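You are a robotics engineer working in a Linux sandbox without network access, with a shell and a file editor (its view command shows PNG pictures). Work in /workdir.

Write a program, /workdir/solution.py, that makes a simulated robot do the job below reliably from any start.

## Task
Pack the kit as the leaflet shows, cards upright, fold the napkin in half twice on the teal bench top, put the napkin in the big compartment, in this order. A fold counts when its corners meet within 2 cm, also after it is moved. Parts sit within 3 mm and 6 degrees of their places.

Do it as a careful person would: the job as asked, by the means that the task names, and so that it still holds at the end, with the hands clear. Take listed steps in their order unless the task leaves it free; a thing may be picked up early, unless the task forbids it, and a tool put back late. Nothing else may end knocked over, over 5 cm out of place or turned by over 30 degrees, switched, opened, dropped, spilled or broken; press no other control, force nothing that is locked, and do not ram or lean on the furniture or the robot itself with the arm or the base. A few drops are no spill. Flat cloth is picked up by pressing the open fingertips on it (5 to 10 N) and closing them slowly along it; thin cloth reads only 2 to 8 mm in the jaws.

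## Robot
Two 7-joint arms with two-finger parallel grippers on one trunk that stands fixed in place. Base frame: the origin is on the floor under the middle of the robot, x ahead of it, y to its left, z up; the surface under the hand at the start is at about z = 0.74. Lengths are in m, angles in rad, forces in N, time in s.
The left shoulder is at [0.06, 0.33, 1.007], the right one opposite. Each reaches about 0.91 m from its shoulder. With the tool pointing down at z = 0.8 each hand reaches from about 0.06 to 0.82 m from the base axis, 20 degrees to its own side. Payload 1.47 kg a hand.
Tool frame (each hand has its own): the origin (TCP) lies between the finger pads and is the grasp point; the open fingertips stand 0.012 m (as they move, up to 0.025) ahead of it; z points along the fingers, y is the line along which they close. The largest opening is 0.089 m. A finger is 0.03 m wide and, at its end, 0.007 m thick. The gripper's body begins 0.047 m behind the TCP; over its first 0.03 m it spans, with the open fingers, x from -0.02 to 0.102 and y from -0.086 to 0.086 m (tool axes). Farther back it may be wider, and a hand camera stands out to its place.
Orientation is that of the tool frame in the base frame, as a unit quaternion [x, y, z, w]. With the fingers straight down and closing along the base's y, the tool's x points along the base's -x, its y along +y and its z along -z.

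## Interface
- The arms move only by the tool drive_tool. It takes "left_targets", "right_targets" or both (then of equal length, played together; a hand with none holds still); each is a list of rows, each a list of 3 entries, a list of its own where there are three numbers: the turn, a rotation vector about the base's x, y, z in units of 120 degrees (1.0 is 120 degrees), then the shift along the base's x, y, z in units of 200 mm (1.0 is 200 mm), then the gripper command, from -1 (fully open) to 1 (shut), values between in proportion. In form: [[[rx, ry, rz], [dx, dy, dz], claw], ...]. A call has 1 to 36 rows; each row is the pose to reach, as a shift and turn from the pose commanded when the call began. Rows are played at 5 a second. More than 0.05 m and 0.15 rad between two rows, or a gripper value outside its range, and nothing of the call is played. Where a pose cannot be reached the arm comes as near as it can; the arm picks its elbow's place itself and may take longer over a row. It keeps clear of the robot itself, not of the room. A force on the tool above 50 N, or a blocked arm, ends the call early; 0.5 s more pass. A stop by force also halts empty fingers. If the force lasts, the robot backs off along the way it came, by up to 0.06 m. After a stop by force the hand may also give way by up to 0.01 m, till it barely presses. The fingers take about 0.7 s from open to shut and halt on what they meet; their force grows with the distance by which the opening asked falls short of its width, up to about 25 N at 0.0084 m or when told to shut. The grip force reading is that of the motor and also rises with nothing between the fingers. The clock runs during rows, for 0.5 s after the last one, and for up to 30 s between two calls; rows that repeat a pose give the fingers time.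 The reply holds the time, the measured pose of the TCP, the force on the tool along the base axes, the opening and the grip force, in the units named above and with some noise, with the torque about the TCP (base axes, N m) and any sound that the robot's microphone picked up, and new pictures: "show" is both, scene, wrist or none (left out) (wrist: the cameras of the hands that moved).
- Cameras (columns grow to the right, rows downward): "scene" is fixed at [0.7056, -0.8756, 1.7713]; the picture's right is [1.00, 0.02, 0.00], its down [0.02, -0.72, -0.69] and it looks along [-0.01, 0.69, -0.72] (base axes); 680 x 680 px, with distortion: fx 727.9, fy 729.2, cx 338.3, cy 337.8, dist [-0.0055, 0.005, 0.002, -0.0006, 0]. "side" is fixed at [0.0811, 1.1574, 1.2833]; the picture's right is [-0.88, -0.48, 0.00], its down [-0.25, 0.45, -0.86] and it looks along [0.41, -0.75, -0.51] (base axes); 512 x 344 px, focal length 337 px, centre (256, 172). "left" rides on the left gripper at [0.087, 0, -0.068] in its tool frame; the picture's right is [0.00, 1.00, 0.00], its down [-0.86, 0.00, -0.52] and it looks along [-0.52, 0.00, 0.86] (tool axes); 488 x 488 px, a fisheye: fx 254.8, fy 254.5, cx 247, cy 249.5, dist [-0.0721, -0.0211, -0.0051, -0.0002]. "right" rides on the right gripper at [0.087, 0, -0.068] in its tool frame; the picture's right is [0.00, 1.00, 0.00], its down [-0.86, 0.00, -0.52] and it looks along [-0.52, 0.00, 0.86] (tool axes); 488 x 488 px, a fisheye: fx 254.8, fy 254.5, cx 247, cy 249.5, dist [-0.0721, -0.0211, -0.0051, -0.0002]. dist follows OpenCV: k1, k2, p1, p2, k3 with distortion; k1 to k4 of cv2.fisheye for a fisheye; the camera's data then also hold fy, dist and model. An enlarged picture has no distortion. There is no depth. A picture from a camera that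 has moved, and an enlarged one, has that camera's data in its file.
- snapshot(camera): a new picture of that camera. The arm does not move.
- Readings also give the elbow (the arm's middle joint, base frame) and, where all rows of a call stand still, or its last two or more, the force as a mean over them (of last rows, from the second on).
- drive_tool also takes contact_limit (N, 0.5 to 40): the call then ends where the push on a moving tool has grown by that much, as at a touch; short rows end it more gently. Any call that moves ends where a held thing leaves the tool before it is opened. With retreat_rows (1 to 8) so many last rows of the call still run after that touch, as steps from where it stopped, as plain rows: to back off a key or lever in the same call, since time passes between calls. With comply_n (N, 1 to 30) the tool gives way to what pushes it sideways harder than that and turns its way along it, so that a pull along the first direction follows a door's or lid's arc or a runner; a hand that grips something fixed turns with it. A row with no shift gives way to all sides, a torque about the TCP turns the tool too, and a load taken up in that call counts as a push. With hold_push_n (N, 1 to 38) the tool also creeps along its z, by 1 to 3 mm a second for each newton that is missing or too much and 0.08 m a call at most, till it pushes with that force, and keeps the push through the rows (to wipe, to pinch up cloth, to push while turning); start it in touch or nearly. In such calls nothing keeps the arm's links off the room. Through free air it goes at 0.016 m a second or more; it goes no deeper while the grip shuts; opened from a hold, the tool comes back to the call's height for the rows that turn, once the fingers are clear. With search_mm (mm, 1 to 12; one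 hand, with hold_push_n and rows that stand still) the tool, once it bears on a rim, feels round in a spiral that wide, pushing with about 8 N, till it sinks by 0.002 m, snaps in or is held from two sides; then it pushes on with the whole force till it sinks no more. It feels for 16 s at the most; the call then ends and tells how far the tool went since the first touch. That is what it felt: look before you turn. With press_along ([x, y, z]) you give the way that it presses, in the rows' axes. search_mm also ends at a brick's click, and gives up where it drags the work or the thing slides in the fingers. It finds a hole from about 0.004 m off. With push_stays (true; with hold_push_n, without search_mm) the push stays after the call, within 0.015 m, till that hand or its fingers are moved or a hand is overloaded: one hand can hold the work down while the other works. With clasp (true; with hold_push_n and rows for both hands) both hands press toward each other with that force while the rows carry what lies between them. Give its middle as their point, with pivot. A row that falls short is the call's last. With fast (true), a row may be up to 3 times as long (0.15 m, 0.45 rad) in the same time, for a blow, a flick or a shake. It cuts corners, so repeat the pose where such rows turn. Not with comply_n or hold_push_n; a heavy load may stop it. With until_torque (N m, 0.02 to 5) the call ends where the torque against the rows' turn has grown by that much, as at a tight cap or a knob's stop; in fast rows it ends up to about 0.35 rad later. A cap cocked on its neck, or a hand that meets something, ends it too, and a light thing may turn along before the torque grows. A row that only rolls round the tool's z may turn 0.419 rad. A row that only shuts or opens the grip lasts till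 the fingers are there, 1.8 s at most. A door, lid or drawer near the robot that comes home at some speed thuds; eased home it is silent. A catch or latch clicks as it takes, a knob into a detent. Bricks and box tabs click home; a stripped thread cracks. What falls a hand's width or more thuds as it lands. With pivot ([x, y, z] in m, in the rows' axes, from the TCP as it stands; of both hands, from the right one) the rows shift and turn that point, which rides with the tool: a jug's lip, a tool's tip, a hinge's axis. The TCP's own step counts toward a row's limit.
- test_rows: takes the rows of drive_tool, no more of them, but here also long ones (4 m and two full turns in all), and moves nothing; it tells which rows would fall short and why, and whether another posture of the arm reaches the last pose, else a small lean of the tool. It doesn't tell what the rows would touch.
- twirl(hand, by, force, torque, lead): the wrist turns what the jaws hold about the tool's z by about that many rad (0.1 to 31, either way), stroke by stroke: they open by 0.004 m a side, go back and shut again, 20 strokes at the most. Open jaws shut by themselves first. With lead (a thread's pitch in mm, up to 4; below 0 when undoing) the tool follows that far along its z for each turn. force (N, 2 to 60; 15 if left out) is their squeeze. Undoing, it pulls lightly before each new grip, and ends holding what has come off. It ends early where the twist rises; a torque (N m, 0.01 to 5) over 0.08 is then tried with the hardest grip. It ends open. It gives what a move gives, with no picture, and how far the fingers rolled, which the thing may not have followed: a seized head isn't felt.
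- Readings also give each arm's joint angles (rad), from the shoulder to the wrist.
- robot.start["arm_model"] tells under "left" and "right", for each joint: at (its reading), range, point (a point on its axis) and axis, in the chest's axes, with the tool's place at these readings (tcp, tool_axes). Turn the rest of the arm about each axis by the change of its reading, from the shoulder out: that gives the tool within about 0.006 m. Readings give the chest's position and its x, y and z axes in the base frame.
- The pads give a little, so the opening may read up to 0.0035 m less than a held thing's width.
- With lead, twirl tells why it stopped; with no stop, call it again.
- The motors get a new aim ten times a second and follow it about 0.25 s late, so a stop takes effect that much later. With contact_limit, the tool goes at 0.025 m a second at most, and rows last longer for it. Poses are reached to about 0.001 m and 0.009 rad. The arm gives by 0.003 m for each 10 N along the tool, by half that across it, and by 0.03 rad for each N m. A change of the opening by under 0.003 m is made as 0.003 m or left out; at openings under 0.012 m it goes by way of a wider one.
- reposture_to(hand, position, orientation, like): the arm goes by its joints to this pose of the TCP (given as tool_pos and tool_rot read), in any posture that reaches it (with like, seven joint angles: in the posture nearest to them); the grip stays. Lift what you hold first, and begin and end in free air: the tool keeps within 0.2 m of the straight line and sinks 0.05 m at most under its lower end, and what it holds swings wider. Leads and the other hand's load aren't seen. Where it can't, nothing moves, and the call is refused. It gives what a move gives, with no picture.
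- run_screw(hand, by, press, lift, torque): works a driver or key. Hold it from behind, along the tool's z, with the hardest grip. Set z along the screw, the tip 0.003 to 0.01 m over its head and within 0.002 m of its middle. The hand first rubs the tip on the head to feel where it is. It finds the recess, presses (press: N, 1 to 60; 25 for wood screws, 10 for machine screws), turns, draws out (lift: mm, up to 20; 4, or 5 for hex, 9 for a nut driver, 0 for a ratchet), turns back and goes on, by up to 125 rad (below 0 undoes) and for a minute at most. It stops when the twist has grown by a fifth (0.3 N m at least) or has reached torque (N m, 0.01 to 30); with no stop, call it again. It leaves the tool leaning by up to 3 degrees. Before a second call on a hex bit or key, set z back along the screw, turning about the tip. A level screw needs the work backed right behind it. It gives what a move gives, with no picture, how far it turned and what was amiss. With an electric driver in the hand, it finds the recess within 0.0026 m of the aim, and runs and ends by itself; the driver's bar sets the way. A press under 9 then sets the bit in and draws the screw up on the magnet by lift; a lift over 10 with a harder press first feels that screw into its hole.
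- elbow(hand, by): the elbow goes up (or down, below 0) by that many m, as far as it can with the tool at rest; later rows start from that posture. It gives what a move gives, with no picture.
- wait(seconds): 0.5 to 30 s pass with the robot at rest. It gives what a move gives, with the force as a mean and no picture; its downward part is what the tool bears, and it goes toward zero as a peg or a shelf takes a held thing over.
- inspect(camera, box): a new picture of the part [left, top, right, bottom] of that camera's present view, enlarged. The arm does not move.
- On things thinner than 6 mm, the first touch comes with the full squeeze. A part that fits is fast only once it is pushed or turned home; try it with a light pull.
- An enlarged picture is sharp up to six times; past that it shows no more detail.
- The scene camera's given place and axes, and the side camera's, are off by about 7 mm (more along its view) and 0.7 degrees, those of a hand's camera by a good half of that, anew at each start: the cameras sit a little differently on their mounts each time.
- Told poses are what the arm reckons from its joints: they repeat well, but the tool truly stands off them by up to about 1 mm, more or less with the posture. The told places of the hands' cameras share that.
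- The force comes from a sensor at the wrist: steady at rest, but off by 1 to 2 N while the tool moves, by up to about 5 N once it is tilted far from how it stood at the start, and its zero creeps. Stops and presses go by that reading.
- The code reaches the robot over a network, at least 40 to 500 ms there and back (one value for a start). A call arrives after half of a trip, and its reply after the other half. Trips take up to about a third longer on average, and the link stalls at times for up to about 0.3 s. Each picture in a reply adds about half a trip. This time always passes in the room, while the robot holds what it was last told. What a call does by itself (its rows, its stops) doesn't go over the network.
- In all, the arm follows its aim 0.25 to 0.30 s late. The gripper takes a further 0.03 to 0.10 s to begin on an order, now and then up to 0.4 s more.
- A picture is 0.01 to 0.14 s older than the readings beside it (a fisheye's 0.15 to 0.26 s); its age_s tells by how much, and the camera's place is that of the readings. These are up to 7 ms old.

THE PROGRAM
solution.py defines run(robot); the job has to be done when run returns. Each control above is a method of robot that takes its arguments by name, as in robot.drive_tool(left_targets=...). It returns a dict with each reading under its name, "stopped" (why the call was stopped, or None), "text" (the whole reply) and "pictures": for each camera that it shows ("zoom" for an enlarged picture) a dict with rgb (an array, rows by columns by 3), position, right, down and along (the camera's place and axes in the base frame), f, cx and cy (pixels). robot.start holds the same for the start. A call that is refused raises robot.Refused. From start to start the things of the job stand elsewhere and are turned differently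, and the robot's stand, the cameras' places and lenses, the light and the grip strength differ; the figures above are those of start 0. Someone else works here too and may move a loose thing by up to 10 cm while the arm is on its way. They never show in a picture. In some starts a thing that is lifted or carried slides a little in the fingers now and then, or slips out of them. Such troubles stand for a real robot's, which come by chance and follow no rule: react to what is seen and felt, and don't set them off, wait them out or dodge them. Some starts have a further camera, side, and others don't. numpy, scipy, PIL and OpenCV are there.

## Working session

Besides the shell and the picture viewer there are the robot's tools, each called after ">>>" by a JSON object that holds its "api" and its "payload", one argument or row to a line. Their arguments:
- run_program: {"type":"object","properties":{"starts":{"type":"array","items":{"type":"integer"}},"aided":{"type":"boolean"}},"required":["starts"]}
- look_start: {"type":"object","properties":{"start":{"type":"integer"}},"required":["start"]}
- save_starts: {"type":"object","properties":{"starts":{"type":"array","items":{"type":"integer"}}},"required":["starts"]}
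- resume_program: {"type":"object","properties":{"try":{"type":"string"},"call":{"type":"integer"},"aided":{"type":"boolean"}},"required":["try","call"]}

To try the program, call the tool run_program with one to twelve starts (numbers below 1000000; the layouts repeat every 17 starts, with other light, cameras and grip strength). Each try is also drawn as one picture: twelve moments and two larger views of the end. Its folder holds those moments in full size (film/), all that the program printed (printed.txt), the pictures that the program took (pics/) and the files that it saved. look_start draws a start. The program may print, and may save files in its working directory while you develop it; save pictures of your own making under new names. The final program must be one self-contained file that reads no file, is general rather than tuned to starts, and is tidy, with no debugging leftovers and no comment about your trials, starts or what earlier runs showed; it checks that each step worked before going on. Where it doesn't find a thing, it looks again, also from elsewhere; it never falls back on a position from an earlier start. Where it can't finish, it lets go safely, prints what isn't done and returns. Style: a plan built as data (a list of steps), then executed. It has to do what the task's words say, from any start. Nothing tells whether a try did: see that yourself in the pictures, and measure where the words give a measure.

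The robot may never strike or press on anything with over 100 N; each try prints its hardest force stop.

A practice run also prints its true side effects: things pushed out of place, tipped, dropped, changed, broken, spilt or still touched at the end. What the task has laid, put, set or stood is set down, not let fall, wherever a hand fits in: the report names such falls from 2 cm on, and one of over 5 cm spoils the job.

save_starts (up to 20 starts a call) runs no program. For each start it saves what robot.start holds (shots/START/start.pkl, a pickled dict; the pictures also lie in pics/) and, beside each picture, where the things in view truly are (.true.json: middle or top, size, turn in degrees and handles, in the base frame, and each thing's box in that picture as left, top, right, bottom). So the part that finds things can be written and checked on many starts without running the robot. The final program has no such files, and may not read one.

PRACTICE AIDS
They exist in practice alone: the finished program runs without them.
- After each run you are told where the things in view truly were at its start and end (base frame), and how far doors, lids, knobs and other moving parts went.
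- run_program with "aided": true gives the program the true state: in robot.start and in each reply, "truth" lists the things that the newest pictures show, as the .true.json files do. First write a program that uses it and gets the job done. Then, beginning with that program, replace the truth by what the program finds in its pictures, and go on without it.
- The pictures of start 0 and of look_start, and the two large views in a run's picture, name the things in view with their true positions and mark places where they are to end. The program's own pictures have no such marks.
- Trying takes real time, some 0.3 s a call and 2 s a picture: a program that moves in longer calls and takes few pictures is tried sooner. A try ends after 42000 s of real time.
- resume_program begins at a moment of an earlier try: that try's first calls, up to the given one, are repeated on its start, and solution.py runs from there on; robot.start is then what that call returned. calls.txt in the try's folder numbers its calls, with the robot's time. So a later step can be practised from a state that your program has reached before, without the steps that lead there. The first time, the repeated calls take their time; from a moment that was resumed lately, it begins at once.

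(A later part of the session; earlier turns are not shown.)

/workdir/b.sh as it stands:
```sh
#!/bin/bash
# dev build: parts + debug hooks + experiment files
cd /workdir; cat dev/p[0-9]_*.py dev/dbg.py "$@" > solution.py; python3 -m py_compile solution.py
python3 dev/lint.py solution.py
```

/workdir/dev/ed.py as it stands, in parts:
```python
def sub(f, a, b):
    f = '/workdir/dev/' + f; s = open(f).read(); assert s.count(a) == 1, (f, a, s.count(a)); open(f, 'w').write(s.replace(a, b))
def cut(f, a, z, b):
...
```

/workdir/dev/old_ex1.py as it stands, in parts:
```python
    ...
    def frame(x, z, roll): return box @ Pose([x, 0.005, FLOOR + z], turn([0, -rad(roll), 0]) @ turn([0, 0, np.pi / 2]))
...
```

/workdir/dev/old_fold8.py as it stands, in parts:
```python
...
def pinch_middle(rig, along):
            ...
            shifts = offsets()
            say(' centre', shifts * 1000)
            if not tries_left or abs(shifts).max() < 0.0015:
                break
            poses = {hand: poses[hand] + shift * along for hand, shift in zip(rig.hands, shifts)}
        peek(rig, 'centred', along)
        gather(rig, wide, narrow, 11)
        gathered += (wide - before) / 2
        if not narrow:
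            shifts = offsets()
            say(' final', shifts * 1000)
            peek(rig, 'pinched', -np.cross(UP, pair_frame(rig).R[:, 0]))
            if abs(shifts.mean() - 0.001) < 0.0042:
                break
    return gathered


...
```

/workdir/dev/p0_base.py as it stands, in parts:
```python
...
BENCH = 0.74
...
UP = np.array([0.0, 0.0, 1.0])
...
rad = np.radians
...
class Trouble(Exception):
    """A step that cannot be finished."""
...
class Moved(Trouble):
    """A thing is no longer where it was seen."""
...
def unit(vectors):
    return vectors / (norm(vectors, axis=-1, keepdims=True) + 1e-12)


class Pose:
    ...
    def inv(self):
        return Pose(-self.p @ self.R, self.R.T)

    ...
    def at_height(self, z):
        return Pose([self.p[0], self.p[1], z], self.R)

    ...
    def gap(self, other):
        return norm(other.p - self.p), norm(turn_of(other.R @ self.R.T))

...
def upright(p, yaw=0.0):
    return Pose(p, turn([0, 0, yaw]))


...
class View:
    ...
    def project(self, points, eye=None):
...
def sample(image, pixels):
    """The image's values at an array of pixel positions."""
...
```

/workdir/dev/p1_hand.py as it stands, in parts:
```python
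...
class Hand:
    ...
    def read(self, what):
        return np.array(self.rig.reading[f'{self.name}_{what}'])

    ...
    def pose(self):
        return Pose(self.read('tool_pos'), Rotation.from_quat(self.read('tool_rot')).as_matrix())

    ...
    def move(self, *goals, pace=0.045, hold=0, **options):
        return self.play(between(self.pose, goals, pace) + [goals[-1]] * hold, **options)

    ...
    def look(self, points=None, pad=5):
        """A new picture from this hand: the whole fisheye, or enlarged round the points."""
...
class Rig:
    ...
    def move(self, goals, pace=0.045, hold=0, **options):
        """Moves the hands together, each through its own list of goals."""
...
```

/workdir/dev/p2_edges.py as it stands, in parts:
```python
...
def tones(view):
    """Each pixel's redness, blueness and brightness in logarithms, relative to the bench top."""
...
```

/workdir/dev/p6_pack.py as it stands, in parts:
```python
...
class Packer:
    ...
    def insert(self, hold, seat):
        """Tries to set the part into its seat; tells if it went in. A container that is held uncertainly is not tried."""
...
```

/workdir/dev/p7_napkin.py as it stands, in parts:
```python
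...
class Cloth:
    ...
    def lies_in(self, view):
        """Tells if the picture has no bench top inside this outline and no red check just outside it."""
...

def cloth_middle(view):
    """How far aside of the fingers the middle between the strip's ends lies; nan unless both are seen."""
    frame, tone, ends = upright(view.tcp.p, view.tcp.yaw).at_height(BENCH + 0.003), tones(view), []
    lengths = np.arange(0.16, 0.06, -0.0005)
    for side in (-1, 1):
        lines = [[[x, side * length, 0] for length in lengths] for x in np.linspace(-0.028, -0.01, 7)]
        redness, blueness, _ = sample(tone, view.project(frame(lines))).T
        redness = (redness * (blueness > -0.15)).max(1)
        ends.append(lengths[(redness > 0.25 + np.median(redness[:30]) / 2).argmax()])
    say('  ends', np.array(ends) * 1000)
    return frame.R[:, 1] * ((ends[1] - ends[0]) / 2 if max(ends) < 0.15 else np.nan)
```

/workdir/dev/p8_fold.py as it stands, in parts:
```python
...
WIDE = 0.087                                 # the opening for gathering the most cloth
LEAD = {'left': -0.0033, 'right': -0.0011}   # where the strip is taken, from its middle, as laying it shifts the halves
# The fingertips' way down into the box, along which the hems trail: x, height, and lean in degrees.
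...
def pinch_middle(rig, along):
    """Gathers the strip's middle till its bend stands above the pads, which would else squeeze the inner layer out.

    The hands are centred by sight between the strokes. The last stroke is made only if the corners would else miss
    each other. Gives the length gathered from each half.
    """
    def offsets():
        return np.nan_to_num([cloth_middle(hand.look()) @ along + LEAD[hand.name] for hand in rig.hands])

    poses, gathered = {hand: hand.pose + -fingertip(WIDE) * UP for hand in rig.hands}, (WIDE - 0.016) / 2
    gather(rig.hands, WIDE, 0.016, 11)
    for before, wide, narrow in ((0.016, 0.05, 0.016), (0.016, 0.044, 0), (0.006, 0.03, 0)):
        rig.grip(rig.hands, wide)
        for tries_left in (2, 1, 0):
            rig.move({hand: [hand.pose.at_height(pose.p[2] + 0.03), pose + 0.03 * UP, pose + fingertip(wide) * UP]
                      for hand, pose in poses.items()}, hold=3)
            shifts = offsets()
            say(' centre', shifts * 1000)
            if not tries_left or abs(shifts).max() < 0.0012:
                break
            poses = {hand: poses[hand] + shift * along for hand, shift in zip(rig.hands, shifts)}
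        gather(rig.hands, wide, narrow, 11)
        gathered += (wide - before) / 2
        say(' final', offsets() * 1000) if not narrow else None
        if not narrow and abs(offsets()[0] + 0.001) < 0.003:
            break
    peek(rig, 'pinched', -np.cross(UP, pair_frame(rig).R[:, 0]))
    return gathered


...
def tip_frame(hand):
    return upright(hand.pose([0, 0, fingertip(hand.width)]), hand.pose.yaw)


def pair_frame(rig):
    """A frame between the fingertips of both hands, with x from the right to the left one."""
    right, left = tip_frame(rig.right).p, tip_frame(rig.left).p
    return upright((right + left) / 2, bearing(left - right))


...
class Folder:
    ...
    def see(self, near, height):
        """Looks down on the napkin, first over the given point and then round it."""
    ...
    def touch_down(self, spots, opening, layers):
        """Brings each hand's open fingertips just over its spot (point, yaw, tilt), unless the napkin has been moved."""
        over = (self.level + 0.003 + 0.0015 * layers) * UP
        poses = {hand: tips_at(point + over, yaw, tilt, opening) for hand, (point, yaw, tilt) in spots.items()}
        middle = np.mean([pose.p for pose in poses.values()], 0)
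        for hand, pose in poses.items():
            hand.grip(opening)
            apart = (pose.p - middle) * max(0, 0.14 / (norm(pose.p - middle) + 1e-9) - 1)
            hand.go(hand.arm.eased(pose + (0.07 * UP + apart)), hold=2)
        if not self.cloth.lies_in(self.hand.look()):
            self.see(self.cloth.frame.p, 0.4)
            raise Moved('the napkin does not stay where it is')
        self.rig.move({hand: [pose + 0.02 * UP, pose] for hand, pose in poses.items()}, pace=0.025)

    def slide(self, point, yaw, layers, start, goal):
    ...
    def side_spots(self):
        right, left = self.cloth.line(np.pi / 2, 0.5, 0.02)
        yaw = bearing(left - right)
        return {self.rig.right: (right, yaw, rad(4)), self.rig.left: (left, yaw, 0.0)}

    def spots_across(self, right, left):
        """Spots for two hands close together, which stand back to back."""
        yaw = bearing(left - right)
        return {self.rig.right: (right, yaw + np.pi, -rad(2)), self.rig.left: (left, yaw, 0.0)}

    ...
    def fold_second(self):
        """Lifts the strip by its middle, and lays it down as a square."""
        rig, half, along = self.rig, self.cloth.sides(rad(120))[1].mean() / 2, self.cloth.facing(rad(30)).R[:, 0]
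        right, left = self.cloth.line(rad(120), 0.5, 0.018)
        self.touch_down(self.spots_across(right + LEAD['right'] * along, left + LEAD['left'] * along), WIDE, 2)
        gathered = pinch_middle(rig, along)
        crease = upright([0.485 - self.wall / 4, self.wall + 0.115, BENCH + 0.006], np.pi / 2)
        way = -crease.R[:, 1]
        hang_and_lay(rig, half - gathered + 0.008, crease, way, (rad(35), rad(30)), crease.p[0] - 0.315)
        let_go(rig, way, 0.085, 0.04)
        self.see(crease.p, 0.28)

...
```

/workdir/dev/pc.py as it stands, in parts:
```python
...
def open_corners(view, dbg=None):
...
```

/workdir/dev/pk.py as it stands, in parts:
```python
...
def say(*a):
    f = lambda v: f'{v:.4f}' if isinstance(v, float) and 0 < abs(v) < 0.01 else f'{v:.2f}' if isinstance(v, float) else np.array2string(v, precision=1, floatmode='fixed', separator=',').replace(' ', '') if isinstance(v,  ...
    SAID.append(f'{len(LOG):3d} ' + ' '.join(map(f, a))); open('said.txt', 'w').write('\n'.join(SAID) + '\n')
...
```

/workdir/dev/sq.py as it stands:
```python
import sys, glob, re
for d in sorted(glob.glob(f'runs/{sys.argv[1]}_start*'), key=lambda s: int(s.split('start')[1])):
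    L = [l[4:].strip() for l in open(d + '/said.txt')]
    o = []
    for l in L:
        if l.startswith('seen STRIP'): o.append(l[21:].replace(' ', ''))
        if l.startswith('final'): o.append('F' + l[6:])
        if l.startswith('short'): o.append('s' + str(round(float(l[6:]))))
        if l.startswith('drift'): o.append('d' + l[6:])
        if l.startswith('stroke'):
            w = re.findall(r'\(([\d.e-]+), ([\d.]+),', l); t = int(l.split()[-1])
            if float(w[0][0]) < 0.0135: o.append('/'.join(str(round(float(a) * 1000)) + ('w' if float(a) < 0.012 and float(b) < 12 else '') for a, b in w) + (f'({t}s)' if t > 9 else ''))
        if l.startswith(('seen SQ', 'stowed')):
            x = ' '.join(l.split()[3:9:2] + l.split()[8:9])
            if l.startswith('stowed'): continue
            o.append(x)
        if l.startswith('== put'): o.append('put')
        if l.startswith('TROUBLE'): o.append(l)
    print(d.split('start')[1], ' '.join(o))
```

```bash
cd /workdir && cp dev/p7_napkin.py bak/p7_096.py && cp dev/p8_fold.py bak/p8_096.py && cat > /tmp/e.py <<'E'
import sys; sys.path.insert(0,'/workdir/dev')
from ed import *
s=open('/workdir/dev/p7_napkin.py').read()
s=s[:s.index('def cloth_middle')]+'''def open_corners(view):
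    """The strip's two corners beyond the fingers that stand on its middle, the right one first."""
    def cleaned(mask, cells):
        return cv2.morphologyEx(mask.astype(np.uint8), cv2.MORPH_OPEN, np.ones((cells, cells)))

    x, y = np.meshgrid(np.arange(-0.02, 0.065, 0.0005), np.arange(-0.155, 0.155, 0.0005))
    points = upright(view.tcp.p, view.tcp.yaw).at_height(BENCH + 0.002)(np.dstack([x, y, 0 * x]))
    tone = sample(tones(view), view.project(points))
    redness, ends = tone[..., 0] * (tone[..., 1] > -0.15), []
    near = cv2.dilate(cleaned(redness > 0.6, 7), np.ones((53, 53))) > 0
    for side in (-1, 1):
        half = side * y > 0.05
        cloth = cleaned(half & near & (redness > 0.225 + np.median(redness[half & ~near]) / 2), 5) > 0
        if not cloth.any():
            raise Trouble('the corners of the napkin are not to be seen')
        ends.append(points[cloth][np.argsort((x + side * y)[cloth])[-6:]].mean(0))
    return np.array(ends)
'''
open('/workdir/dev/p7_napkin.py','w').write(s)
sub('p8_fold.py',"LEAD = {'left': -0.0033, 'right': -0.0011}   # where the strip is taken, from its middle, as laying it shifts the halves",
 "LEAD = -0.0042                               # where the strip is taken, from its middle, as laying shifts the halves")
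sub('p8_fold.py',"""        return np.nan_to_num([cloth_middle(hand.look()) @ along + LEAD[hand.name] for hand in rig.hands])
""","""        ends = open_corners(rig.left.look())
        dev_c = upright(tip_frame(rig.left).p, pair_frame(rig).yaw).inv()(ends) * 1000  # dev
        say('  LA', round(-dev_c[0, 1] - dev_c[1, 1], 1), round(dev_c[0, 0] - dev_c[1, 0], 1))
        return np.array([(ends.mean(0) - tip_frame(hand).p) @ unit(ends[0] - ends[1]) for hand in rig.hands])
""")
sub('p8_fold.py',"shifts = offsets()\n","shifts = np.clip(offsets() + LEAD, -0.008, 0.008)\n")
sub('p8_fold.py',"abs(shifts).max() < 0.0012","abs(shifts).max() < 0.001")
sub('p8_fold.py',"""        say(' final', offsets() * 1000) if not narrow else None
        if not narrow and abs(offsets()[0] + 0.001) < 0.003:
            break
""","""        if not narrow:
            left, right = offsets() + 0.75 * LEAD
            say(' final', np.array([left, right]) * 1000)
            if np.hypot(left, left - right) < 0.0037:
                break
""")
sub('p8_fold.py',"self.spots_across(right + LEAD['right'] * along, left + LEAD['left'] * along)","self.spots_across(right + LEAD * along, left + LEAD * along)")
sub('p8_fold.py',"{self.rig.right: (right, yaw, rad(4)), self.rig.left: (left, yaw, 0.0)}","{self.rig.left: (left, yaw, 0.0), self.rig.right: (right, yaw, rad(4))}")
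sub('p8_fold.py',"{self.rig.right: (right, yaw + np.pi, -rad(2)), self.rig.left: (left, yaw, 0.0)}","{self.rig.left: (left, yaw, 0.0), self.rig.right: (right, yaw + np.pi, -rad(2))}")
sub('p8_fold.py',"""        if not self.cloth.lies_in(self.hand.look()):
            self.see(self.cloth.frame.p, 0.4)
            raise Moved('the napkin does not stay where it is')
        self.rig.move({hand: [pose + 0.02 * UP, pose] for hand, pose in poses.items()}, pace=0.025)
""","""        if self.cloth.lies_in(self.hand.look()):
            self.rig.move({hand: [pose + 0.02 * UP, pose] for hand, pose in poses.items()}, pace=0.025)
        say(' arrived', [round(hand.pose.gap(pose)[0] * 1000, 1) for hand, pose in poses.items()])
        if any(hand.pose.gap(pose)[0] > 0.008 for hand, pose in poses.items()):
            self.see(self.cloth.frame.p, 0.4)
            raise Moved('the hands cannot be set on the napkin')
""")
E
python3 /tmp/e.py && cat dev/ed.py dev/strip.py && ./b.sh dev/pk.py dev/full.py dev/nap_only.py dev/fast.py; grep -h " lies" runs/09[2-4]_start*/said.txt | awk '{s=$3+4*$4; if (s>15) print s}' | sort -n | tr '\n' ' '
```

```text
def sub(f, a, b):
    f = '/workdir/dev/' + f; s = open(f).read(); assert s.count(a) == 1, (f, a, s.count(a)); open(f, 'w').write(s.replace(a, b))
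def cut(f, a, z, b):
    """replace from a up to (not including) z"""
    f = '/workdir/dev/' + f; s = open(f).read(); assert s.count(a) == 1, (f, a, s.count(a)); i = s.index(a); j = s.index(z, i + 1) if z else len(s); open(f, 'w').write(s[:i] + b + s[j:])
import glob, re
out = []
for f in sorted(glob.glob('/workdir/dev/p[0-9]_*.py')):
    for l in open(f):
        if re.match(r'\s*(say|probe|peek)\(', l) or l.rstrip().endswith('# dev'): continue
        out.append(re.sub(r'\bdev_\w+ = ', '', l))
open('/workdir/solution.py', 'w').write(''.join(out))
```

>>> {"api": "run_program", "payload": {
  "starts": [21,113,114,120,95,102,90,80],
  "aided": true
}}

```text
start 21: the program ran to its end; ended at 411 s after 214 calls; force stops 0; side effects: none; picture: runs/097_start21/film.png
truly, at the start (base frame, m): gift box middle [0.631, -0.161, 0.758], turned -90.0 degrees; dill seed jar middle [0.597, -0.43, 0.773], turned 55.0 degrees; mustard seed jar middle [0.303, -0.295, 0.773], turned -2.0 degrees; chilli flake jar middle [0.916, -0.206, 0.773], turned -141.0 degrees; peppercorn jar middle [0.402, -0.322, 0.773], turned 72.0 degrees; garlic bulb middle [0.419, -0.427, 0.766], turned -168.0 degrees; salt pot middle [0.703, -0.442, 0.769], turned 52.0 degrees; vinegar bottle middle [0.656, -0.549, 0.793], turned -92.0 degrees; wooden tamper middle [0.495, -0.56, 0.785], turned 176.0 degrees; box divider middle [0.576, -0.321, 0.767], turned 1.0 degrees; gift card middle [0.746, -0.319, 0.773], turned 1.0 degrees; kit price ticket middle [0.822, -0.39, 0.769], turned -72.0 degrees; napkin middle [0.563, 0.199, 0.742], its own corners [[0.405, 0.349, 0.741], [0.414, 0.043, 0.741], [0.721, 0.045, 0.741], [0.712, 0.36, 0.741]], 92% lying open; teal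 bench top top [0.613, -0.01, 0.74], turned -90.0 degrees; big compartment top [0.575, -0.161, 0.746], turned -90.0 degrees; divider rack middle [0.631, -0.321, 0.748], turned 1.0 degrees
truly, at the end (base frame, m): gift box middle [0.631, -0.161, 0.758], turned -90.0 degrees; dill seed jar middle [0.597, -0.43, 0.773], turned 55.0 degrees; mustard seed jar middle [0.303, -0.295, 0.773], turned -2.0 degrees; chilli flake jar middle [0.916, -0.206, 0.773], turned -141.0 degrees; peppercorn jar middle [0.402, -0.322, 0.773], turned 72.0 degrees; garlic bulb middle [0.419, -0.427, 0.766], turned -168.0 degrees; salt pot middle [0.703, -0.442, 0.769], turned 52.0 degrees; vinegar bottle middle [0.656, -0.549, 0.793], turned -92.0 degrees; wooden tamper middle [0.495, -0.56, 0.785], turned 176.0 degrees; box divider middle [0.576, -0.321, 0.767], turned 1.0 degrees; gift card middle [0.746, -0.319, 0.773], turned 1.0 degrees; kit price ticket middle [0.822, -0.39, 0.769], turned -72.0 degrees; napkin middle [0.562, -0.161, 0.753], its own corners [[0.49, -0.085, 0.747], [0.491, -0.089, 0.749], [0.495, -0.087, 0.749], [0.489, -0.089, 0.747]], 21% lying open; teal bench top top [0.613, -0.01, 0.74], turned -90.0 degrees; big compartment top [0.575, -0.161, 0.746], turned -90.0 degrees; cup tread middle [0.488, -0.91, 0.746], turned -90.0 degrees

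start 113: the program ran to its end; ended at 366 s after 224 calls; force stops 0; side effects: none; picture: runs/097_start113/film.png
truly, at the start (base frame, m): gift box middle [0.576, -0.142, 0.758], turned -85.0 degrees; dill seed jar middle [0.677, -0.525, 0.773], turned -157.0 degrees; mustard seed jar middle [0.644, -0.418, 0.773], turned -173.0 degrees; chilli flake jar middle [0.866, -0.337, 0.773], turned 50.0 degrees; peppercorn jar middle [0.528, -0.514, 0.773], turned -112.0 degrees; garlic bulb middle [0.704, -0.415, 0.766], turned -147.0 degrees; salt pot middle [0.507, -0.441, 0.769], turned 86.0 degrees; vinegar bottle middle [0.365, -0.49, 0.793], turned 17.0 degrees; wooden tamper middle [0.354, -0.382, 0.785], turned -50.0 degrees; box divider middle [0.55, -0.344, 0.767], turned -1.0 degrees; gift card middle [0.72, -0.345, 0.773], turned -1.0 degrees; kit price ticket middle [0.855, -0.428, 0.769], turned -71.0 degrees; napkin middle [0.594, 0.24, 0.742], its own corners [[0.439, 0.393, 0.741], [0.442, 0.087, 0.741], [0.749, 0.084, 0.741], [0.745, 0.399, 0.741]], 92% lying open; teal bench top top [0.613, -0.01, 0.74], turned -90.0 degrees; big compartment top [0.52, -0.147, 0.746], turned -85.0 degrees; divider rack middle [0.605, -0.345, 0.748], turned -1.0 degrees
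truly, at the end (base frame, m): gift box middle [0.576, -0.142, 0.758], turned -85.0 degrees; dill seed jar middle [0.677, -0.525, 0.773], turned -157.0 degrees; mustard seed jar middle [0.644, -0.418, 0.773], turned -173.0 degrees; chilli flake jar middle [0.866, -0.337, 0.773], turned 50.0 degrees; peppercorn jar middle [0.528, -0.514, 0.773], turned -112.0 degrees; garlic bulb middle [0.704, -0.415, 0.766], turned -147.0 degrees; salt pot middle [0.507, -0.441, 0.769], turned 86.0 degrees; vinegar bottle middle [0.365, -0.49, 0.793], turned 17.0 degrees; wooden tamper middle [0.354, -0.382, 0.785], turned -50.0 degrees; box divider middle [0.55, -0.344, 0.767], turned -1.0 degrees; gift card middle [0.72, -0.345, 0.773], turned -1.0 degrees; kit price ticket middle [0.855, -0.428, 0.769], turned -71.0 degrees; napkin middle [0.515, -0.146, 0.75], its own corners [[0.432, -0.077, 0.747], [0.44, -0.076, 0.75], [0.442, -0.074, 0.749], [0.43, -0.081, 0.747]], 23% lying open; teal bench top top [0.613, -0.01, 0.74], turned -90.0 degrees; big compartment top [0.52, -0.147, 0.746], turned -85.0 degrees; cup tread middle [0.488, -0.91, 0.746], turned -90.0 degrees

start 114: the program ran to its end; ended at 366 s after 221 calls; force stops 0; side effects: none; picture: runs/097_start114/film.png
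truly, at the start (base frame, m): gift box middle [0.631, -0.054, 0.758], turned -89.0 degrees; dill seed jar middle [0.807, -0.435, 0.773], turned -137.0 degrees; mustard seed jar middle [0.908, -0.223, 0.773], turned 74.0 degrees; chilli flake jar middle [0.334, -0.267, 0.773], turned 25.0 degrees; peppercorn jar middle [0.466, -0.315, 0.773], turned -101.0 degrees; garlic bulb middle [0.705, -0.31, 0.766], turned 104.0 degrees; salt pot middle [0.536, -0.286, 0.769], turned 152.0 degrees; vinegar bottle middle [0.376, -0.092, 0.793], turned -84.0 degrees; wooden tamper middle [0.669, -0.374, 0.785], turned 114.0 degrees; box divider middle [0.573, -0.215, 0.767], turned 0.0 degrees; gift card middle [0.743, -0.214, 0.773], turned 0.0 degrees; kit price ticket middle [0.845, -0.301, 0.769], turned -64.0 degrees; napkin middle [0.639, 0.336, 0.742], its own corners [[0.456, 0.455, 0.741], [0.521, 0.155, 0.741], [0.823, 0.214, 0.741], [0.756, 0.522, 0.741]], 92% lying open; teal bench top top [0.613, 0.09, 0.74], turned -90.0 degrees; big compartment top [0.575, -0.054, 0.746], turned -89.0 degrees; divider rack middle [0.628, -0.215, 0.748], turned 0.0 degrees
truly, at the end (base frame, m): gift box middle [0.631, -0.054, 0.758], turned -89.0 degrees; dill seed jar middle [0.807, -0.435, 0.773], turned -137.0 degrees; mustard seed jar middle [0.908, -0.223, 0.773], turned 74.0 degrees; chilli flake jar middle [0.334, -0.267, 0.773], turned 25.0 degrees; peppercorn jar middle [0.466, -0.315, 0.773], turned -101.0 degrees; garlic bulb middle [0.705, -0.31, 0.766], turned 104.0 degrees; salt pot middle [0.536, -0.286, 0.769], turned 152.0 degrees; vinegar bottle middle [0.376, -0.092, 0.793], turned -84.0 degrees; wooden tamper middle [0.669, -0.374, 0.785], turned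 114.0 degrees; box divider middle [0.573, -0.215, 0.767], turned 0.0 degrees; gift card middle [0.743, -0.214, 0.773], turned 0.0 degrees; kit price ticket middle [0.845, -0.301, 0.769], turned -64.0 degrees; napkin middle [0.562, -0.048, 0.751], its own corners [[0.49, 0.023, 0.747], [0.495, 0.032, 0.749], [0.489, 0.031, 0.748], [0.489, 0.021, 0.747]], 23% lying open; teal bench top top [0.613, 0.09, 0.74], turned -90.0 degrees; big compartment top [0.575, -0.054, 0.746], turned -89.0 degrees; cup tread middle [0.488, -0.81, 0.746], turned -90.0 degrees

start 120: the program ran to its end; ended at 394 s after 222 calls; force stops 0; side effects: none; picture: runs/097_start120/film.png
truly, at the start (base frame, m): gift box middle [0.61, -0.001, 0.758], turned -91.0 degrees; dill seed jar middle [0.829, -0.345, 0.773], turned 126.0 degrees; mustard seed jar middle [0.332, -0.166, 0.773], turned 85.0 degrees; chilli flake jar middle [0.607, -0.228, 0.773], turned -103.0 degrees; peppercorn jar middle [0.504, -0.236, 0.773], turned 97.0 degrees; garlic bulb middle [0.424, -0.363, 0.766], turned -34.0 degrees; salt pot middle [0.545, -0.326, 0.769], turned -143.0 degrees; vinegar bottle middle [0.655, -0.311, 0.793], turned 87.0 degrees; wooden tamper middle [0.759, -0.345, 0.785], turned -44.0 degrees; box divider middle [0.639, -0.154, 0.767], turned 0.0 degrees; gift card middle [0.809, -0.154, 0.773], turned 0.0 degrees; kit price ticket middle [0.71, -0.23, 0.769], turned -117.0 degrees; napkin middle [0.607, 0.375, 0.742], its own corners [[0.411, 0.469, 0.741], [0.513, 0.18, 0.741], [0.805, 0.278, 0.741], [0.699, 0.574, 0.741]], 92% lying open; teal bench top top [0.613, 0.14, 0.74], turned -90.0 degrees; big compartment top [0.554, -0.001, 0.746], turned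 -91.0 degrees; cup tread middle [0.488, -0.76, 0.746], turned -90.0 degrees
truly, at the end (base frame, m): gift box middle [0.61, -0.001, 0.758], turned -91.0 degrees; dill seed jar middle [0.829, -0.345, 0.773], turned 126.0 degrees; mustard seed jar middle [0.332, -0.166, 0.773], turned 85.0 degrees; chilli flake jar middle [0.607, -0.228, 0.773], turned -103.0 degrees; peppercorn jar middle [0.504, -0.236, 0.773], turned 97.0 degrees; garlic bulb middle [0.424, -0.363, 0.766], turned -34.0 degrees; salt pot middle [0.545, -0.326, 0.769], turned -143.0 degrees; vinegar bottle middle [0.655, -0.311, 0.793], turned 87.0 degrees; wooden tamper middle [0.759, -0.345, 0.785], turned -44.0 degrees; box divider middle [0.639, -0.154, 0.767], turned 0.0 degrees; gift card middle [0.809, -0.154, 0.773], turned 0.0 degrees; kit price ticket middle [0.71, -0.23, 0.769], turned -117.0 degrees; napkin middle [0.548, 0.004, 0.751], its own corners [[0.476, 0.087, 0.747], [0.475, 0.062, 0.749], [0.471, 0.058, 0.749], [0.474, 0.084, 0.747]], 26% lying open; teal bench top top [0.613, 0.14, 0.74], turned -90.0 degrees; big compartment top [0.554, -0.001, 0.746], turned -91.0 degrees; cup tread middle [0.488, -0.76, 0.746], turned -90.0 degrees

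start 95: the program ran to its end; ended at 450 s after 249 calls; force stops 0; side effects: none; picture: runs/097_start95/film.png
truly, at the start (base frame, m): gift box middle [0.581, -0.028, 0.758], turned -92.0 degrees; dill seed jar middle [0.396, -0.299, 0.773], turned -117.0 degrees; mustard seed jar middle [0.856, -0.261, 0.773], turned -14.0 degrees; chilli flake jar middle [0.62, -0.314, 0.773], turned -172.0 degrees; peppercorn jar middle [0.504, -0.462, 0.773], turned 13.0 degrees; garlic bulb middle [0.366, -0.386, 0.766], turned 112.0 degrees; salt pot middle [0.938, -0.289, 0.769], turned 136.0 degrees; vinegar bottle middle [0.519, -0.307, 0.793], turned 26.0 degrees; wooden tamper middle [0.593, -0.395, 0.785], turned 179.0 degrees; box divider middle [0.584, -0.208, 0.767], turned 2.0 degrees; gift card middle [0.754, -0.201, 0.773], turned 2.0 degrees; kit price ticket middle [0.703, -0.38, 0.769], turned -73.0 degrees; napkin middle [0.604, 0.291, 0.742], its own corners [[0.468, 0.461, 0.741], [0.435, 0.157, 0.741], [0.739, 0.117, 0.741], [0.774, 0.43, 0.741]], 92% lying open; teal bench top top [0.613, 0.09, 0.74], turned -90.0 degrees; big compartment top [0.526, -0.025, 0.746], turned -92.0 degrees; divider rack middle [0.639, -0.206, 0.748], turned 2.0 degrees
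truly, at the end (base frame, m): gift box middle [0.581, -0.028, 0.758], turned -92.0 degrees; dill seed jar middle [0.396, -0.299, 0.773], turned -117.0 degrees; mustard seed jar middle [0.856, -0.261, 0.773], turned -14.0 degrees; chilli flake jar middle [0.62, -0.314, 0.773], turned -172.0 degrees; peppercorn jar middle [0.504, -0.462, 0.773], turned 13.0 degrees; garlic bulb middle [0.366, -0.386, 0.766], turned 112.0 degrees; salt pot middle [0.938, -0.289, 0.769], turned 136.0 degrees; vinegar bottle middle [0.519, -0.307, 0.793], turned 26.0 degrees; wooden tamper middle [0.593, -0.395, 0.785], turned 179.0 degrees; box divider middle [0.584, -0.208, 0.767], turned 2.0 degrees; gift card middle [0.754, -0.201, 0.773], turned 2.0 degrees; kit price ticket middle [0.703, -0.38, 0.769], turned -73.0 degrees; napkin middle [0.521, -0.02, 0.75], its own corners [[0.454, 0.067, 0.747], [0.456, 0.051, 0.75], [0.451, 0.05, 0.749], [0.453, 0.064, 0.747]], 25% lying open; teal bench top top [0.613, 0.09, 0.74], turned -90.0 degrees; big compartment top [0.526, -0.025, 0.746], turned -92.0 degrees; cup tread middle [0.488, -0.81, 0.746], turned -90.0 degrees

start 102: the program ran to its end; ended at 389 s after 234 calls; force stops 0; side effects: none; picture: runs/097_start102/film.png
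truly, at the start (base frame, m): gift box middle [0.646, 0.063, 0.758], turned -89.0 degrees; dill seed jar middle [0.852, -0.324, 0.773], turned 113.0 degrees; mustard seed jar middle [0.646, -0.214, 0.773], turned -30.0 degrees; chilli flake jar middle [0.743, -0.319, 0.773], turned -59.0 degrees; peppercorn jar middle [0.513, -0.295, 0.773], turned 111.0 degrees; garlic bulb middle [0.748, -0.182, 0.766], turned 120.0 degrees; salt pot middle [0.579, -0.267, 0.769], turned -10.0 degrees; vinegar bottle middle [0.74, -0.253, 0.793], turned 151.0 degrees; wooden tamper middle [0.379, -0.115, 0.785], turned -33.0 degrees; box divider middle [0.63, -0.123, 0.767], turned 0.0 degrees; gift card middle [0.8, -0.122, 0.773], turned 0.0 degrees; kit price ticket middle [0.899, -0.119, 0.769], turned -76.0 degrees; napkin middle [0.617, 0.405, 0.742], its own corners [[0.417, 0.49, 0.741], [0.532, 0.207, 0.741], [0.819, 0.317, 0.741], [0.7, 0.608, 0.741]], 93% lying open; teal bench top top [0.663, 0.19, 0.74], turned -90.0 degrees; big compartment top [0.59, 0.062, 0.746], turned -89.0 degrees; cup tread middle [0.538, -0.71, 0.746], turned -90.0 degrees
truly, at the end (base frame, m): gift box middle [0.646, 0.063, 0.758], turned -89.0 degrees; dill seed jar middle [0.852, -0.324, 0.773], turned 113.0 degrees; mustard seed jar middle [0.646, -0.214, 0.773], turned -30.0 degrees; chilli flake jar middle [0.743, -0.319, 0.773], turned -59.0 degrees; peppercorn jar middle [0.513, -0.295, 0.773], turned 111.0 degrees; garlic bulb middle [0.748, -0.182, 0.766], turned 120.0 degrees; salt pot middle [0.579, -0.267, 0.769], turned -10.0 degrees; vinegar bottle middle [0.74, -0.253, 0.793], turned 151.0 degrees; wooden tamper middle [0.379, -0.115, 0.785], turned -33.0 degrees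; box divider middle [0.63, -0.123, 0.767], turned 0.0 degrees; gift card middle [0.8, -0.122, 0.773], turned 0.0 degrees; kit price ticket middle [0.899, -0.119, 0.769], turned -76.0 degrees; napkin middle [0.575, 0.063, 0.75], its own corners [[0.504, 0.135, 0.747], [0.498, 0.13, 0.75], [0.5, 0.132, 0.749], [0.501, 0.134, 0.747]], 23% lying open; teal bench top top [0.663, 0.19, 0.74], turned -90.0 degrees; big compartment top [0.59, 0.062, 0.746], turned -89.0 degrees; cup tread middle [0.538, -0.71, 0.746], turned -90.0 degrees

start 90: the program ran to its end; ended at 424 s after 258 calls; force stops 0; side effects: none; picture: runs/097_start90/film.png
truly, at the start (base frame, m): gift box middle [0.574, -0.039, 0.758], turned -84.0 degrees; dill seed jar middle [0.405, -0.261, 0.773], turned 38.0 degrees; mustard seed jar middle [0.468, -0.295, 0.773], turned 16.0 degrees; chilli flake jar middle [0.883, -0.318, 0.773], turned -31.0 degrees; peppercorn jar middle [0.678, -0.428, 0.773], turned 133.0 degrees; garlic bulb middle [0.609, -0.289, 0.766], turned -140.0 degrees; salt pot middle [0.714, -0.364, 0.769], turned -67.0 degrees; vinegar bottle middle [0.514, -0.371, 0.793], turned 132.0 degrees; wooden tamper middle [0.534, -0.297, 0.785], turned -97.0 degrees; box divider middle [0.569, -0.213, 0.767], turned 2.0 degrees; gift card middle [0.739, -0.208, 0.773], turned 2.0 degrees; kit price ticket middle [0.818, -0.291, 0.769], turned -69.0 degrees; napkin middle [0.607, 0.343, 0.742], its own corners [[0.428, 0.467, 0.741], [0.483, 0.167, 0.741], [0.787, 0.216, 0.741], [0.729, 0.525, 0.741]], 92% lying open; teal bench top top [0.613, 0.09, 0.74], turned -90.0 degrees; big compartment top [0.518, -0.044, 0.746], turned -84.0 degrees; divider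 rack middle [0.624, -0.212, 0.748], turned 2.0 degrees
truly, at the end (base frame, m): gift box middle [0.574, -0.039, 0.758], turned -84.0 degrees; dill seed jar middle [0.405, -0.261, 0.773], turned 38.0 degrees; mustard seed jar middle [0.468, -0.295, 0.773], turned 16.0 degrees; chilli flake jar middle [0.883, -0.318, 0.773], turned -31.0 degrees; peppercorn jar middle [0.678, -0.428, 0.773], turned 133.0 degrees; garlic bulb middle [0.609, -0.289, 0.766], turned -140.0 degrees; salt pot middle [0.714, -0.364, 0.769], turned -67.0 degrees; vinegar bottle middle [0.514, -0.371, 0.793], turned 132.0 degrees; wooden tamper middle [0.534, -0.297, 0.785], turned -97.0 degrees; box divider middle [0.569, -0.213, 0.767], turned 2.0 degrees; gift card middle [0.739, -0.208, 0.773], turned 2.0 degrees; kit price ticket middle [0.818, -0.291, 0.769], turned -69.0 degrees; napkin middle [0.489, -0.054, 0.753], its own corners [[0.411, 0.005, 0.747], [0.42, -0.001, 0.774], [0.412, -0.003, 0.763], [0.412, -0.002, 0.748]], 21% lying open; teal bench top top [0.613, 0.09, 0.74], turned -90.0 degrees; big compartment top [0.518, -0.044, 0.746], turned -84.0 degrees; cup tread middle [0.488, -0.81, 0.746], turned -90.0 degrees

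start 80: the program ran to its end; ended at 368 s after 223 calls; force stops 0; side effects: none; picture: runs/097_start80/film.png
truly, at the start (base frame, m): gift box middle [0.631, -0.054, 0.758], turned -89.0 degrees; dill seed jar middle [0.807, -0.435, 0.773], turned -137.0 degrees; mustard seed jar middle [0.908, -0.223, 0.773], turned 74.0 degrees; chilli flake jar middle [0.334, -0.267, 0.773], turned 25.0 degrees; peppercorn jar middle [0.466, -0.315, 0.773], turned -101.0 degrees; garlic bulb middle [0.704, -0.31, 0.766], turned 104.0 degrees; salt pot middle [0.536, -0.286, 0.769], turned 152.0 degrees; vinegar bottle middle [0.376, -0.092, 0.793], turned -84.0 degrees; wooden tamper middle [0.669, -0.374, 0.785], turned 114.0 degrees; box divider middle [0.573, -0.215, 0.767], turned 0.0 degrees; gift card middle [0.743, -0.214, 0.773], turned 0.0 degrees; kit price ticket middle [0.845, -0.302, 0.769], turned -64.0 degrees; napkin middle [0.639, 0.336, 0.742], its own corners [[0.457, 0.455, 0.741], [0.521, 0.155, 0.741], [0.823, 0.214, 0.741], [0.756, 0.522, 0.741]], 92% lying open; teal bench top top [0.613, 0.09, 0.74], turned -90.0 degrees; big compartment top [0.575, -0.055, 0.746], turned -89.0 degrees; divider rack middle [0.628, -0.215, 0.748], turned 0.0 degrees
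truly, at the end (base frame, m): gift box middle [0.631, -0.054, 0.758], turned -89.0 degrees; dill seed jar middle [0.807, -0.435, 0.773], turned -137.0 degrees; mustard seed jar middle [0.908, -0.223, 0.773], turned 74.0 degrees; chilli flake jar middle [0.334, -0.267, 0.773], turned 25.0 degrees; peppercorn jar middle [0.466, -0.315, 0.773], turned -101.0 degrees; garlic bulb middle [0.704, -0.31, 0.766], turned 104.0 degrees; salt pot middle [0.536, -0.286, 0.769], turned 152.0 degrees; vinegar bottle middle [0.376, -0.092, 0.793], turned -84.0 degrees; wooden tamper middle [0.669, -0.374, 0.785], turned 114.0 degrees; box divider middle [0.573, -0.215, 0.767], turned 0.0 degrees; gift card middle [0.743, -0.214, 0.773], turned 0.0 degrees; kit price ticket middle [0.845, -0.302, 0.769], turned -64.0 degrees; napkin middle [0.563, -0.052, 0.752], its own corners [[0.489, 0.022, 0.747], [0.496, 0.021, 0.749], [0.487, 0.016, 0.749], [0.488, 0.02, 0.747]], 23% lying open; teal bench top top [0.613, 0.09, 0.74], turned -90.0 degrees; big compartment top [0.575, -0.055, 0.746], turned -89.0 degrees; cup tread middle [0.488, -0.81, 0.746], turned -90.0 degrees
```

```bash
cd /workdir; for s in 120 90 95; do echo "=== $s"; sed -n '/fold the napkin again/,$p' runs/097_start$s/said.txt | grep -v -e " stroke" -e "pinch \[" -e " lies" | cut -c1-130; done
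```

```text
=== 120
 22 == fold the napkin again 185
 23  arrived [np.float64(0.8), np.float64(0.4)]
 24   LA 6.70 8.80
 24  centre [0.2,4.6]
 25   LA 4.00 1.80
 25  centre [-2.0,-1.1]
 26   LA 10.20 -1.20
 26  centre [0.8,0.2]
 27   LA 16.10 -6.30
 27  centre [3.0,-0.5]
 28   LA 8.30 2.20
 28  centre [0.3,1.5]
 29   LA 5.70 1.40
 29  centre [-1.1,-0.4]
 30   LA 5.30 5.60
 30  final [0.5,4.0]
 30 pinched SQUARE along [10,-182,-181] across [-5,3,5] MAX 192 0.36 246
 30 HANG fwd [-21.0,-18.0,-5.0,9.0] len [77.0,97.0,97.0,99.0] z 141
 30 hang SQUARE along [20,20,22] across [-8,6,-1] MAX 37 0.09 251
 30 laid SQUARE along [16,9,4] across [-9,12,15] MAX 27 0.23 256
 30  UNWIND left True [-57.0,-20.0,62.0,117.0,10.0,84.0,43.0] [12.0,-8.0,2.0,117.0,-5.0,83.0,57.0]
 32 seen SQUARE along [12,12,7] across [-12,9,14] MAX 27 0.27 284
 32 == tighten the second fold 284
 32 short -8.50
 32 == find the box again 284
 33  spot 0.75 [2.1,1.4,0.0]
 33 == put the napkin in the big compartment 292
 33 excess [7.2,-2.6,2.2,-0.1]
 34  arrived [np.float64(0.7), np.float64(1.4)]
 34 gathered SQUARE along [12,10,7] across [-11,11,16] MAX 27 0.16 324
 34 pinched SQUARE along [13,10,4] across [-7,16,20] MAX 28 0.12 336
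 34 leg SQUARE along [13,7,4] across [-5,20,22] MAX 29 0.12 347
 34 spread SQUARE along [7,3,1] across [-3,23,26] MAX 30 0.22 353
 34 == smooth it there 353
 34 drawn SQUARE along [6,2,0] across [-3,23,26] MAX 30 0.25 362
 36 seen SQUARE along [4,0,-2] across [-4,22,25] MAX 29 0.26 383
 36 == tighten its fold there 383
 36 short -17.53
 38 stowed SQUARE along [4,1,-1] across [-4,22,25] MAX 29 0.26 383
 38 sides [127.7,134.3,159.3,177.8]
 38 == take the hands away 383
=== 90
 22 == fold the napkin again 167
 23  arrived [np.float64(0.5), np.float64(1.4)]
 24   LA -0.30 9.60
 24  centre [-3.4,1.4]
 25   LA 9.90 -4.30
 25  centre [0.3,-1.8]
 26   LA 7.40 3.60
 26  centre [-0.1,1.6]
 27   LA 10.10 4.90
 27  centre [1.5,4.3]
 28   LA 7.10 -1.40
 28  centre [-0.9,-1.6]
 29   LA 7.80 2.00
 29  centre [-0.0,1.1]
 30   LA 10.20 3.30
 30  final [2.5,4.6]
 30 pinched SQUARE along [13,-172,-168] across [1,3,8] MAX 186 0.33 224
 30 HANG fwd [-30.0,-20.0,-8.0,9.0] len [63.0,84.0,101.0,93.0] z 140
 30 hang SQUARE along [21,38,30] across [2,3,11] MAX 50 0.09 229
 30 laid SQUARE along [13,26,19] across [2,2,8] MAX 26 0.22 234
 30  UNWIND left True [-58.0,-17.0,66.0,115.0,8.0,83.0,47.0] [14.0,-6.0,2.0,115.0,-5.0,83.0,59.0]
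 32 seen SQUARE along [12,25,18] across [-1,-2,4] MAX 25 0.27 260
 32 == tighten the second fold 260
 32 short 2.96
 32 == find the box again 260
 33  spot 0.86 [1.0,-0.1,0.0]
 33 == put the napkin in the big compartment 268
 33 excess [-0.2,1.1,2.4,1.4]
 34  arrived [np.float64(0.1), np.float64(0.8)]
 34 gathered SQUARE along [12,24,18] across [0,-1,5] MAX 24 0.17 297
 34 pinched SQUARE along [12,25,19] across [1,-2,5] MAX 25 0.11 308
 34 leg SQUARE along [12,24,24] across [0,-1,3] MAX 24 0.11 319
 34 spread SQUARE along [8,19,18] across [-1,-4,1] MAX 20 0.20 325
 34 == smooth it there 325
 34 drawn SQUARE along [7,18,17] across [-1,-4,0] MAX 19 0.20 334
 36 seen SQUARE along [7,19,17] across [0,-3,1] MAX 19 0.20 352
 36 == tighten its fold there 352
 36 short 17.89
 37  arrived [np.float64(1.1)]
 39 seen SQUARE along [12,14,13] across [-2,-2,2] MAX 14 0.20 384
 39 short 15.10
 40  arrived [np.float64(0.6)]
 42 seen SQUARE along [8,8,7] across [1,1,8] MAX 29 0.21 414
 42 short 3.09
 44 stowed SQUARE along [8,8,8] across [-1,0,7] MAX 29 0.21 414
 44 sides [125.9,121.4,156.8,156.1]
 44 == take the hands away 414
=== 95
 22 == fold the napkin again 192
 23  arrived [np.float64(0.5), np.float64(0.9)]
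 24   LA 0.10 11.40
 24  centre [-3.2,2.3]
 25   LA 7.60 1.40
 25  centre [-0.3,0.4]
 26   LA 8.00 4.60
 26  centre [0.4,2.9]
 27   LA 5.20 0.90
 27  centre [-1.5,-1.0]
 28   LA 8.60 0.70
 28  centre [0.2,0.6]
 29   LA 9.90 8.50
 29  final [3.4,8.8]
 30   LA 11.20 5.10
 30  centre [2.3,5.5]
 31   LA 6.80 3.30
 31  centre [-0.3,1.8]
 32   LA 5.50 4.70
 32  centre [-0.6,2.3]
 33   LA 1.50 12.20
 33  final [0.0,8.7]
 33 pinched SQUARE along [14,-156,-158] across [-5,6,8] MAX 172 0.34 267
 33 HANG fwd [-4.0,-9.0,-3.0,2.0] len [70.0,96.0,93.0,90.0] z 128
 33 hang SQUARE along [26,23,20] across [-9,3,8] MAX 28 0.08 273
 33 laid SQUARE along [22,17,13] across [-7,4,8] MAX 23 0.22 277
 33  UNWIND left False [-131.0,-32.0,120.0,81.0,22.0,111.0,73.0] [-131.0,-32.0,120.0,81.0,22.0,111.0,73.0]
 33  UNWIND left True [-101.0,12.0,122.0,115.0,-14.0,85.0,67.0] [13.0,-6.0,3.0,115.0,-5.0,83.0,58.0]
 35 seen SQUARE along [19,16,13] across [-11,1,5] MAX 22 0.26 308
 35 == tighten the second fold 308
 35 short 17.77
 36  arrived [np.float64(0.7)]
 38 seen SQUARE along [7,4,0] across [-1,10,14] MAX 17 0.26 342
 38 short 4.01
 38 == find the box again 342
 39  spot 0.74 [2.1,-0.1,0.0]
 39 == put the napkin in the big compartment 350
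 39 excess [-3.8,-21.2,1.8,14.7]
 40  arrived [np.float64(0.3), np.float64(0.5)]
 40 gathered SQUARE along [13,13,10] across [-4,6,11] MAX 16 0.16 381
 40 pinched SQUARE along [14,13,11] across [-3,7,11] MAX 16 0.11 393
 40 leg SQUARE along [14,12,12] across [-3,12,14] MAX 18 0.11 404
 40 spread SQUARE along [6,4,4] across [0,14,17] MAX 18 0.22 410
 40 == smooth it there 410
 40 drawn SQUARE along [6,4,4] across [0,14,17] MAX 17 0.25 419
 42 seen SQUARE along [5,3,2] across [-1,13,16] MAX 17 0.25 438
 42 == tighten its fold there 438
 42 short 6.80
 44 stowed SQUARE along [5,4,3] across [-1,13,16] MAX 17 0.25 438
 44 sides [147.8,138.4,156.0,170.6]
 44 == take the hands away 438
```

```bash
cd /workdir && python3 dev/pa.py 097; python3 dev/sq.py 097 | cut -c1-220; cat dev/rc4.py
```

```text
21 2w/3w A[-7,-1]B[-7,-4] 7w/4w F[0.2,-0.5] [8,11,9] [-3,-3,2] 11 0.25 s11 2 [0,3,0] [2,1,7] 8 0.25 s1 put 6/8 [-4,2,1] [2,0,4] 7 0.21 s2
80 2/2w A[-4,-1]B[-3,2] 4/4w F[-1.9,0.0] [2,0,-2] [1,5,10] 10 0.24 s4 put 6/6 [9,8,7] [-5,-1,1] 10 0.23 s8
90 2/2 A[-4,-1]B[-4,0] 7w/3 F[2.5,4.6] [12,25,18] [-1,-2,4] 25 0.27 s3 put 8/9 [7,19,17] [0,-3,1] 19 0.20 s18 4 [12,14,13] [-2,-2,2] 14 0.20 s15 5w [8,8,7] [1,1,8] 29 0.21 s3
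95 2/4w A[-6,-1]B[-7,-8] 4/8 F[3.4,8.8] 9/3 F[0.0,8.7] [19,16,13] [-11,1,5] 22 0.26 s18 2w [7,4,0] [-1,10,14] 17 0.26 s4 put 8/7 [5,3,2] [-1,13,16] 17 0.25 s7
102 2/2 A[-5,-1]B[-5,-1] 7w/3 F[0.2,-2.2] [13,11,9] [-6,-7,-3] 15 0.24 s12 2 [6,4,2] [-1,-1,3] 6 0.24 s3 put 6/5 [-2,-3,-6] [2,4,5] 8 0.23 s2
113 4w/4w A[-5,-2]B[-6,-5] 10/3 F[2.2,1.0] [5,12,9] [-3,-5,-3] 13 0.25 s13 0 2 [-4,4,1] [5,3,6] 8 0.25 s4 put 6/10 [-2,11,8] [2,-4,0] 14 0.23 s9
114 2/2w A[-3,-1]B[-1,5] 6w/9 F[-1.2,-0.2] [2,-1,-4] [2,-5,-1] 7 0.24 s5 put 7/5 [6,6,5] [-1,-11,-9] 13 0.23 s7
120 2/4w A[-7,0]B[-8,-7] 5w/8 F[0.5,4.0] [12,12,7] [-12,9,14] 27 0.27 s-8 put 9/10 [4,0,-2] [-4,22,25] 29 0.26 s-18
# montage by tags: rc4.py size "tag:index,tag:index" runs...
import sys, glob, pickle, numpy as np, cv2
size, spec = int(sys.argv[1]), [s.split(':') for s in sys.argv[2].split(',')]
cols = []
for r in sys.argv[3:]:
    L = sum((pickle.load(open(f, 'rb')) for f in sorted(glob.glob(f'runs/{r}/log*.pkl'))), [])
    ims = []
    for tag, k in spec:
        m = [e for e in L if e['tag'] == tag]
        try: im = m[int(k)]['rgb']
        except IndexError: im = np.zeros((9, 9, 3), np.uint8)
        s = size / max(im.shape[:2]); im = cv2.resize(np.ascontiguousarray(im).astype(np.uint8), None, fx=s, fy=s, interpolation=cv2.INTER_AREA)
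        c = np.zeros((size, size, 3), np.uint8); c[:im.shape[0], :im.shape[1]] = im[:size, :size]
        cv2.putText(c, r.split('start')[1], (3, 14), 0, 0.5, (255, 255, 0), 1); ims.append(c)
    cols.append(np.vstack(ims))
cv2.imwrite('/tmp/m1.png', np.hstack(cols)[..., ::-1])Traceback (most recent call last):
  File "/workdir/dev/pa.py", line 31, in <module>
    P=[pred(a,b) for w,a,b in V]; it=iter(P)
       ~~~~^^^^^
  File "/workdir/dev/pa.py", line 22, in pred
    c=pairf(a,b).inv()(napkin(a))*1000   # x outward, y along
      ~~~~~^^^^^
  File "/workdir/dev/pa.py", line 19, in pairf
    l,r=(Pose(*x['tcp'])([0,0,0.022]) for x in (a,b)); assert a['hand']=='left' and b['hand']=='right'
                                                              ^^^^^^^^^^^^^^^^^^^^^^^^^^^^^^^^^^^^^^^^
AssertionError
```

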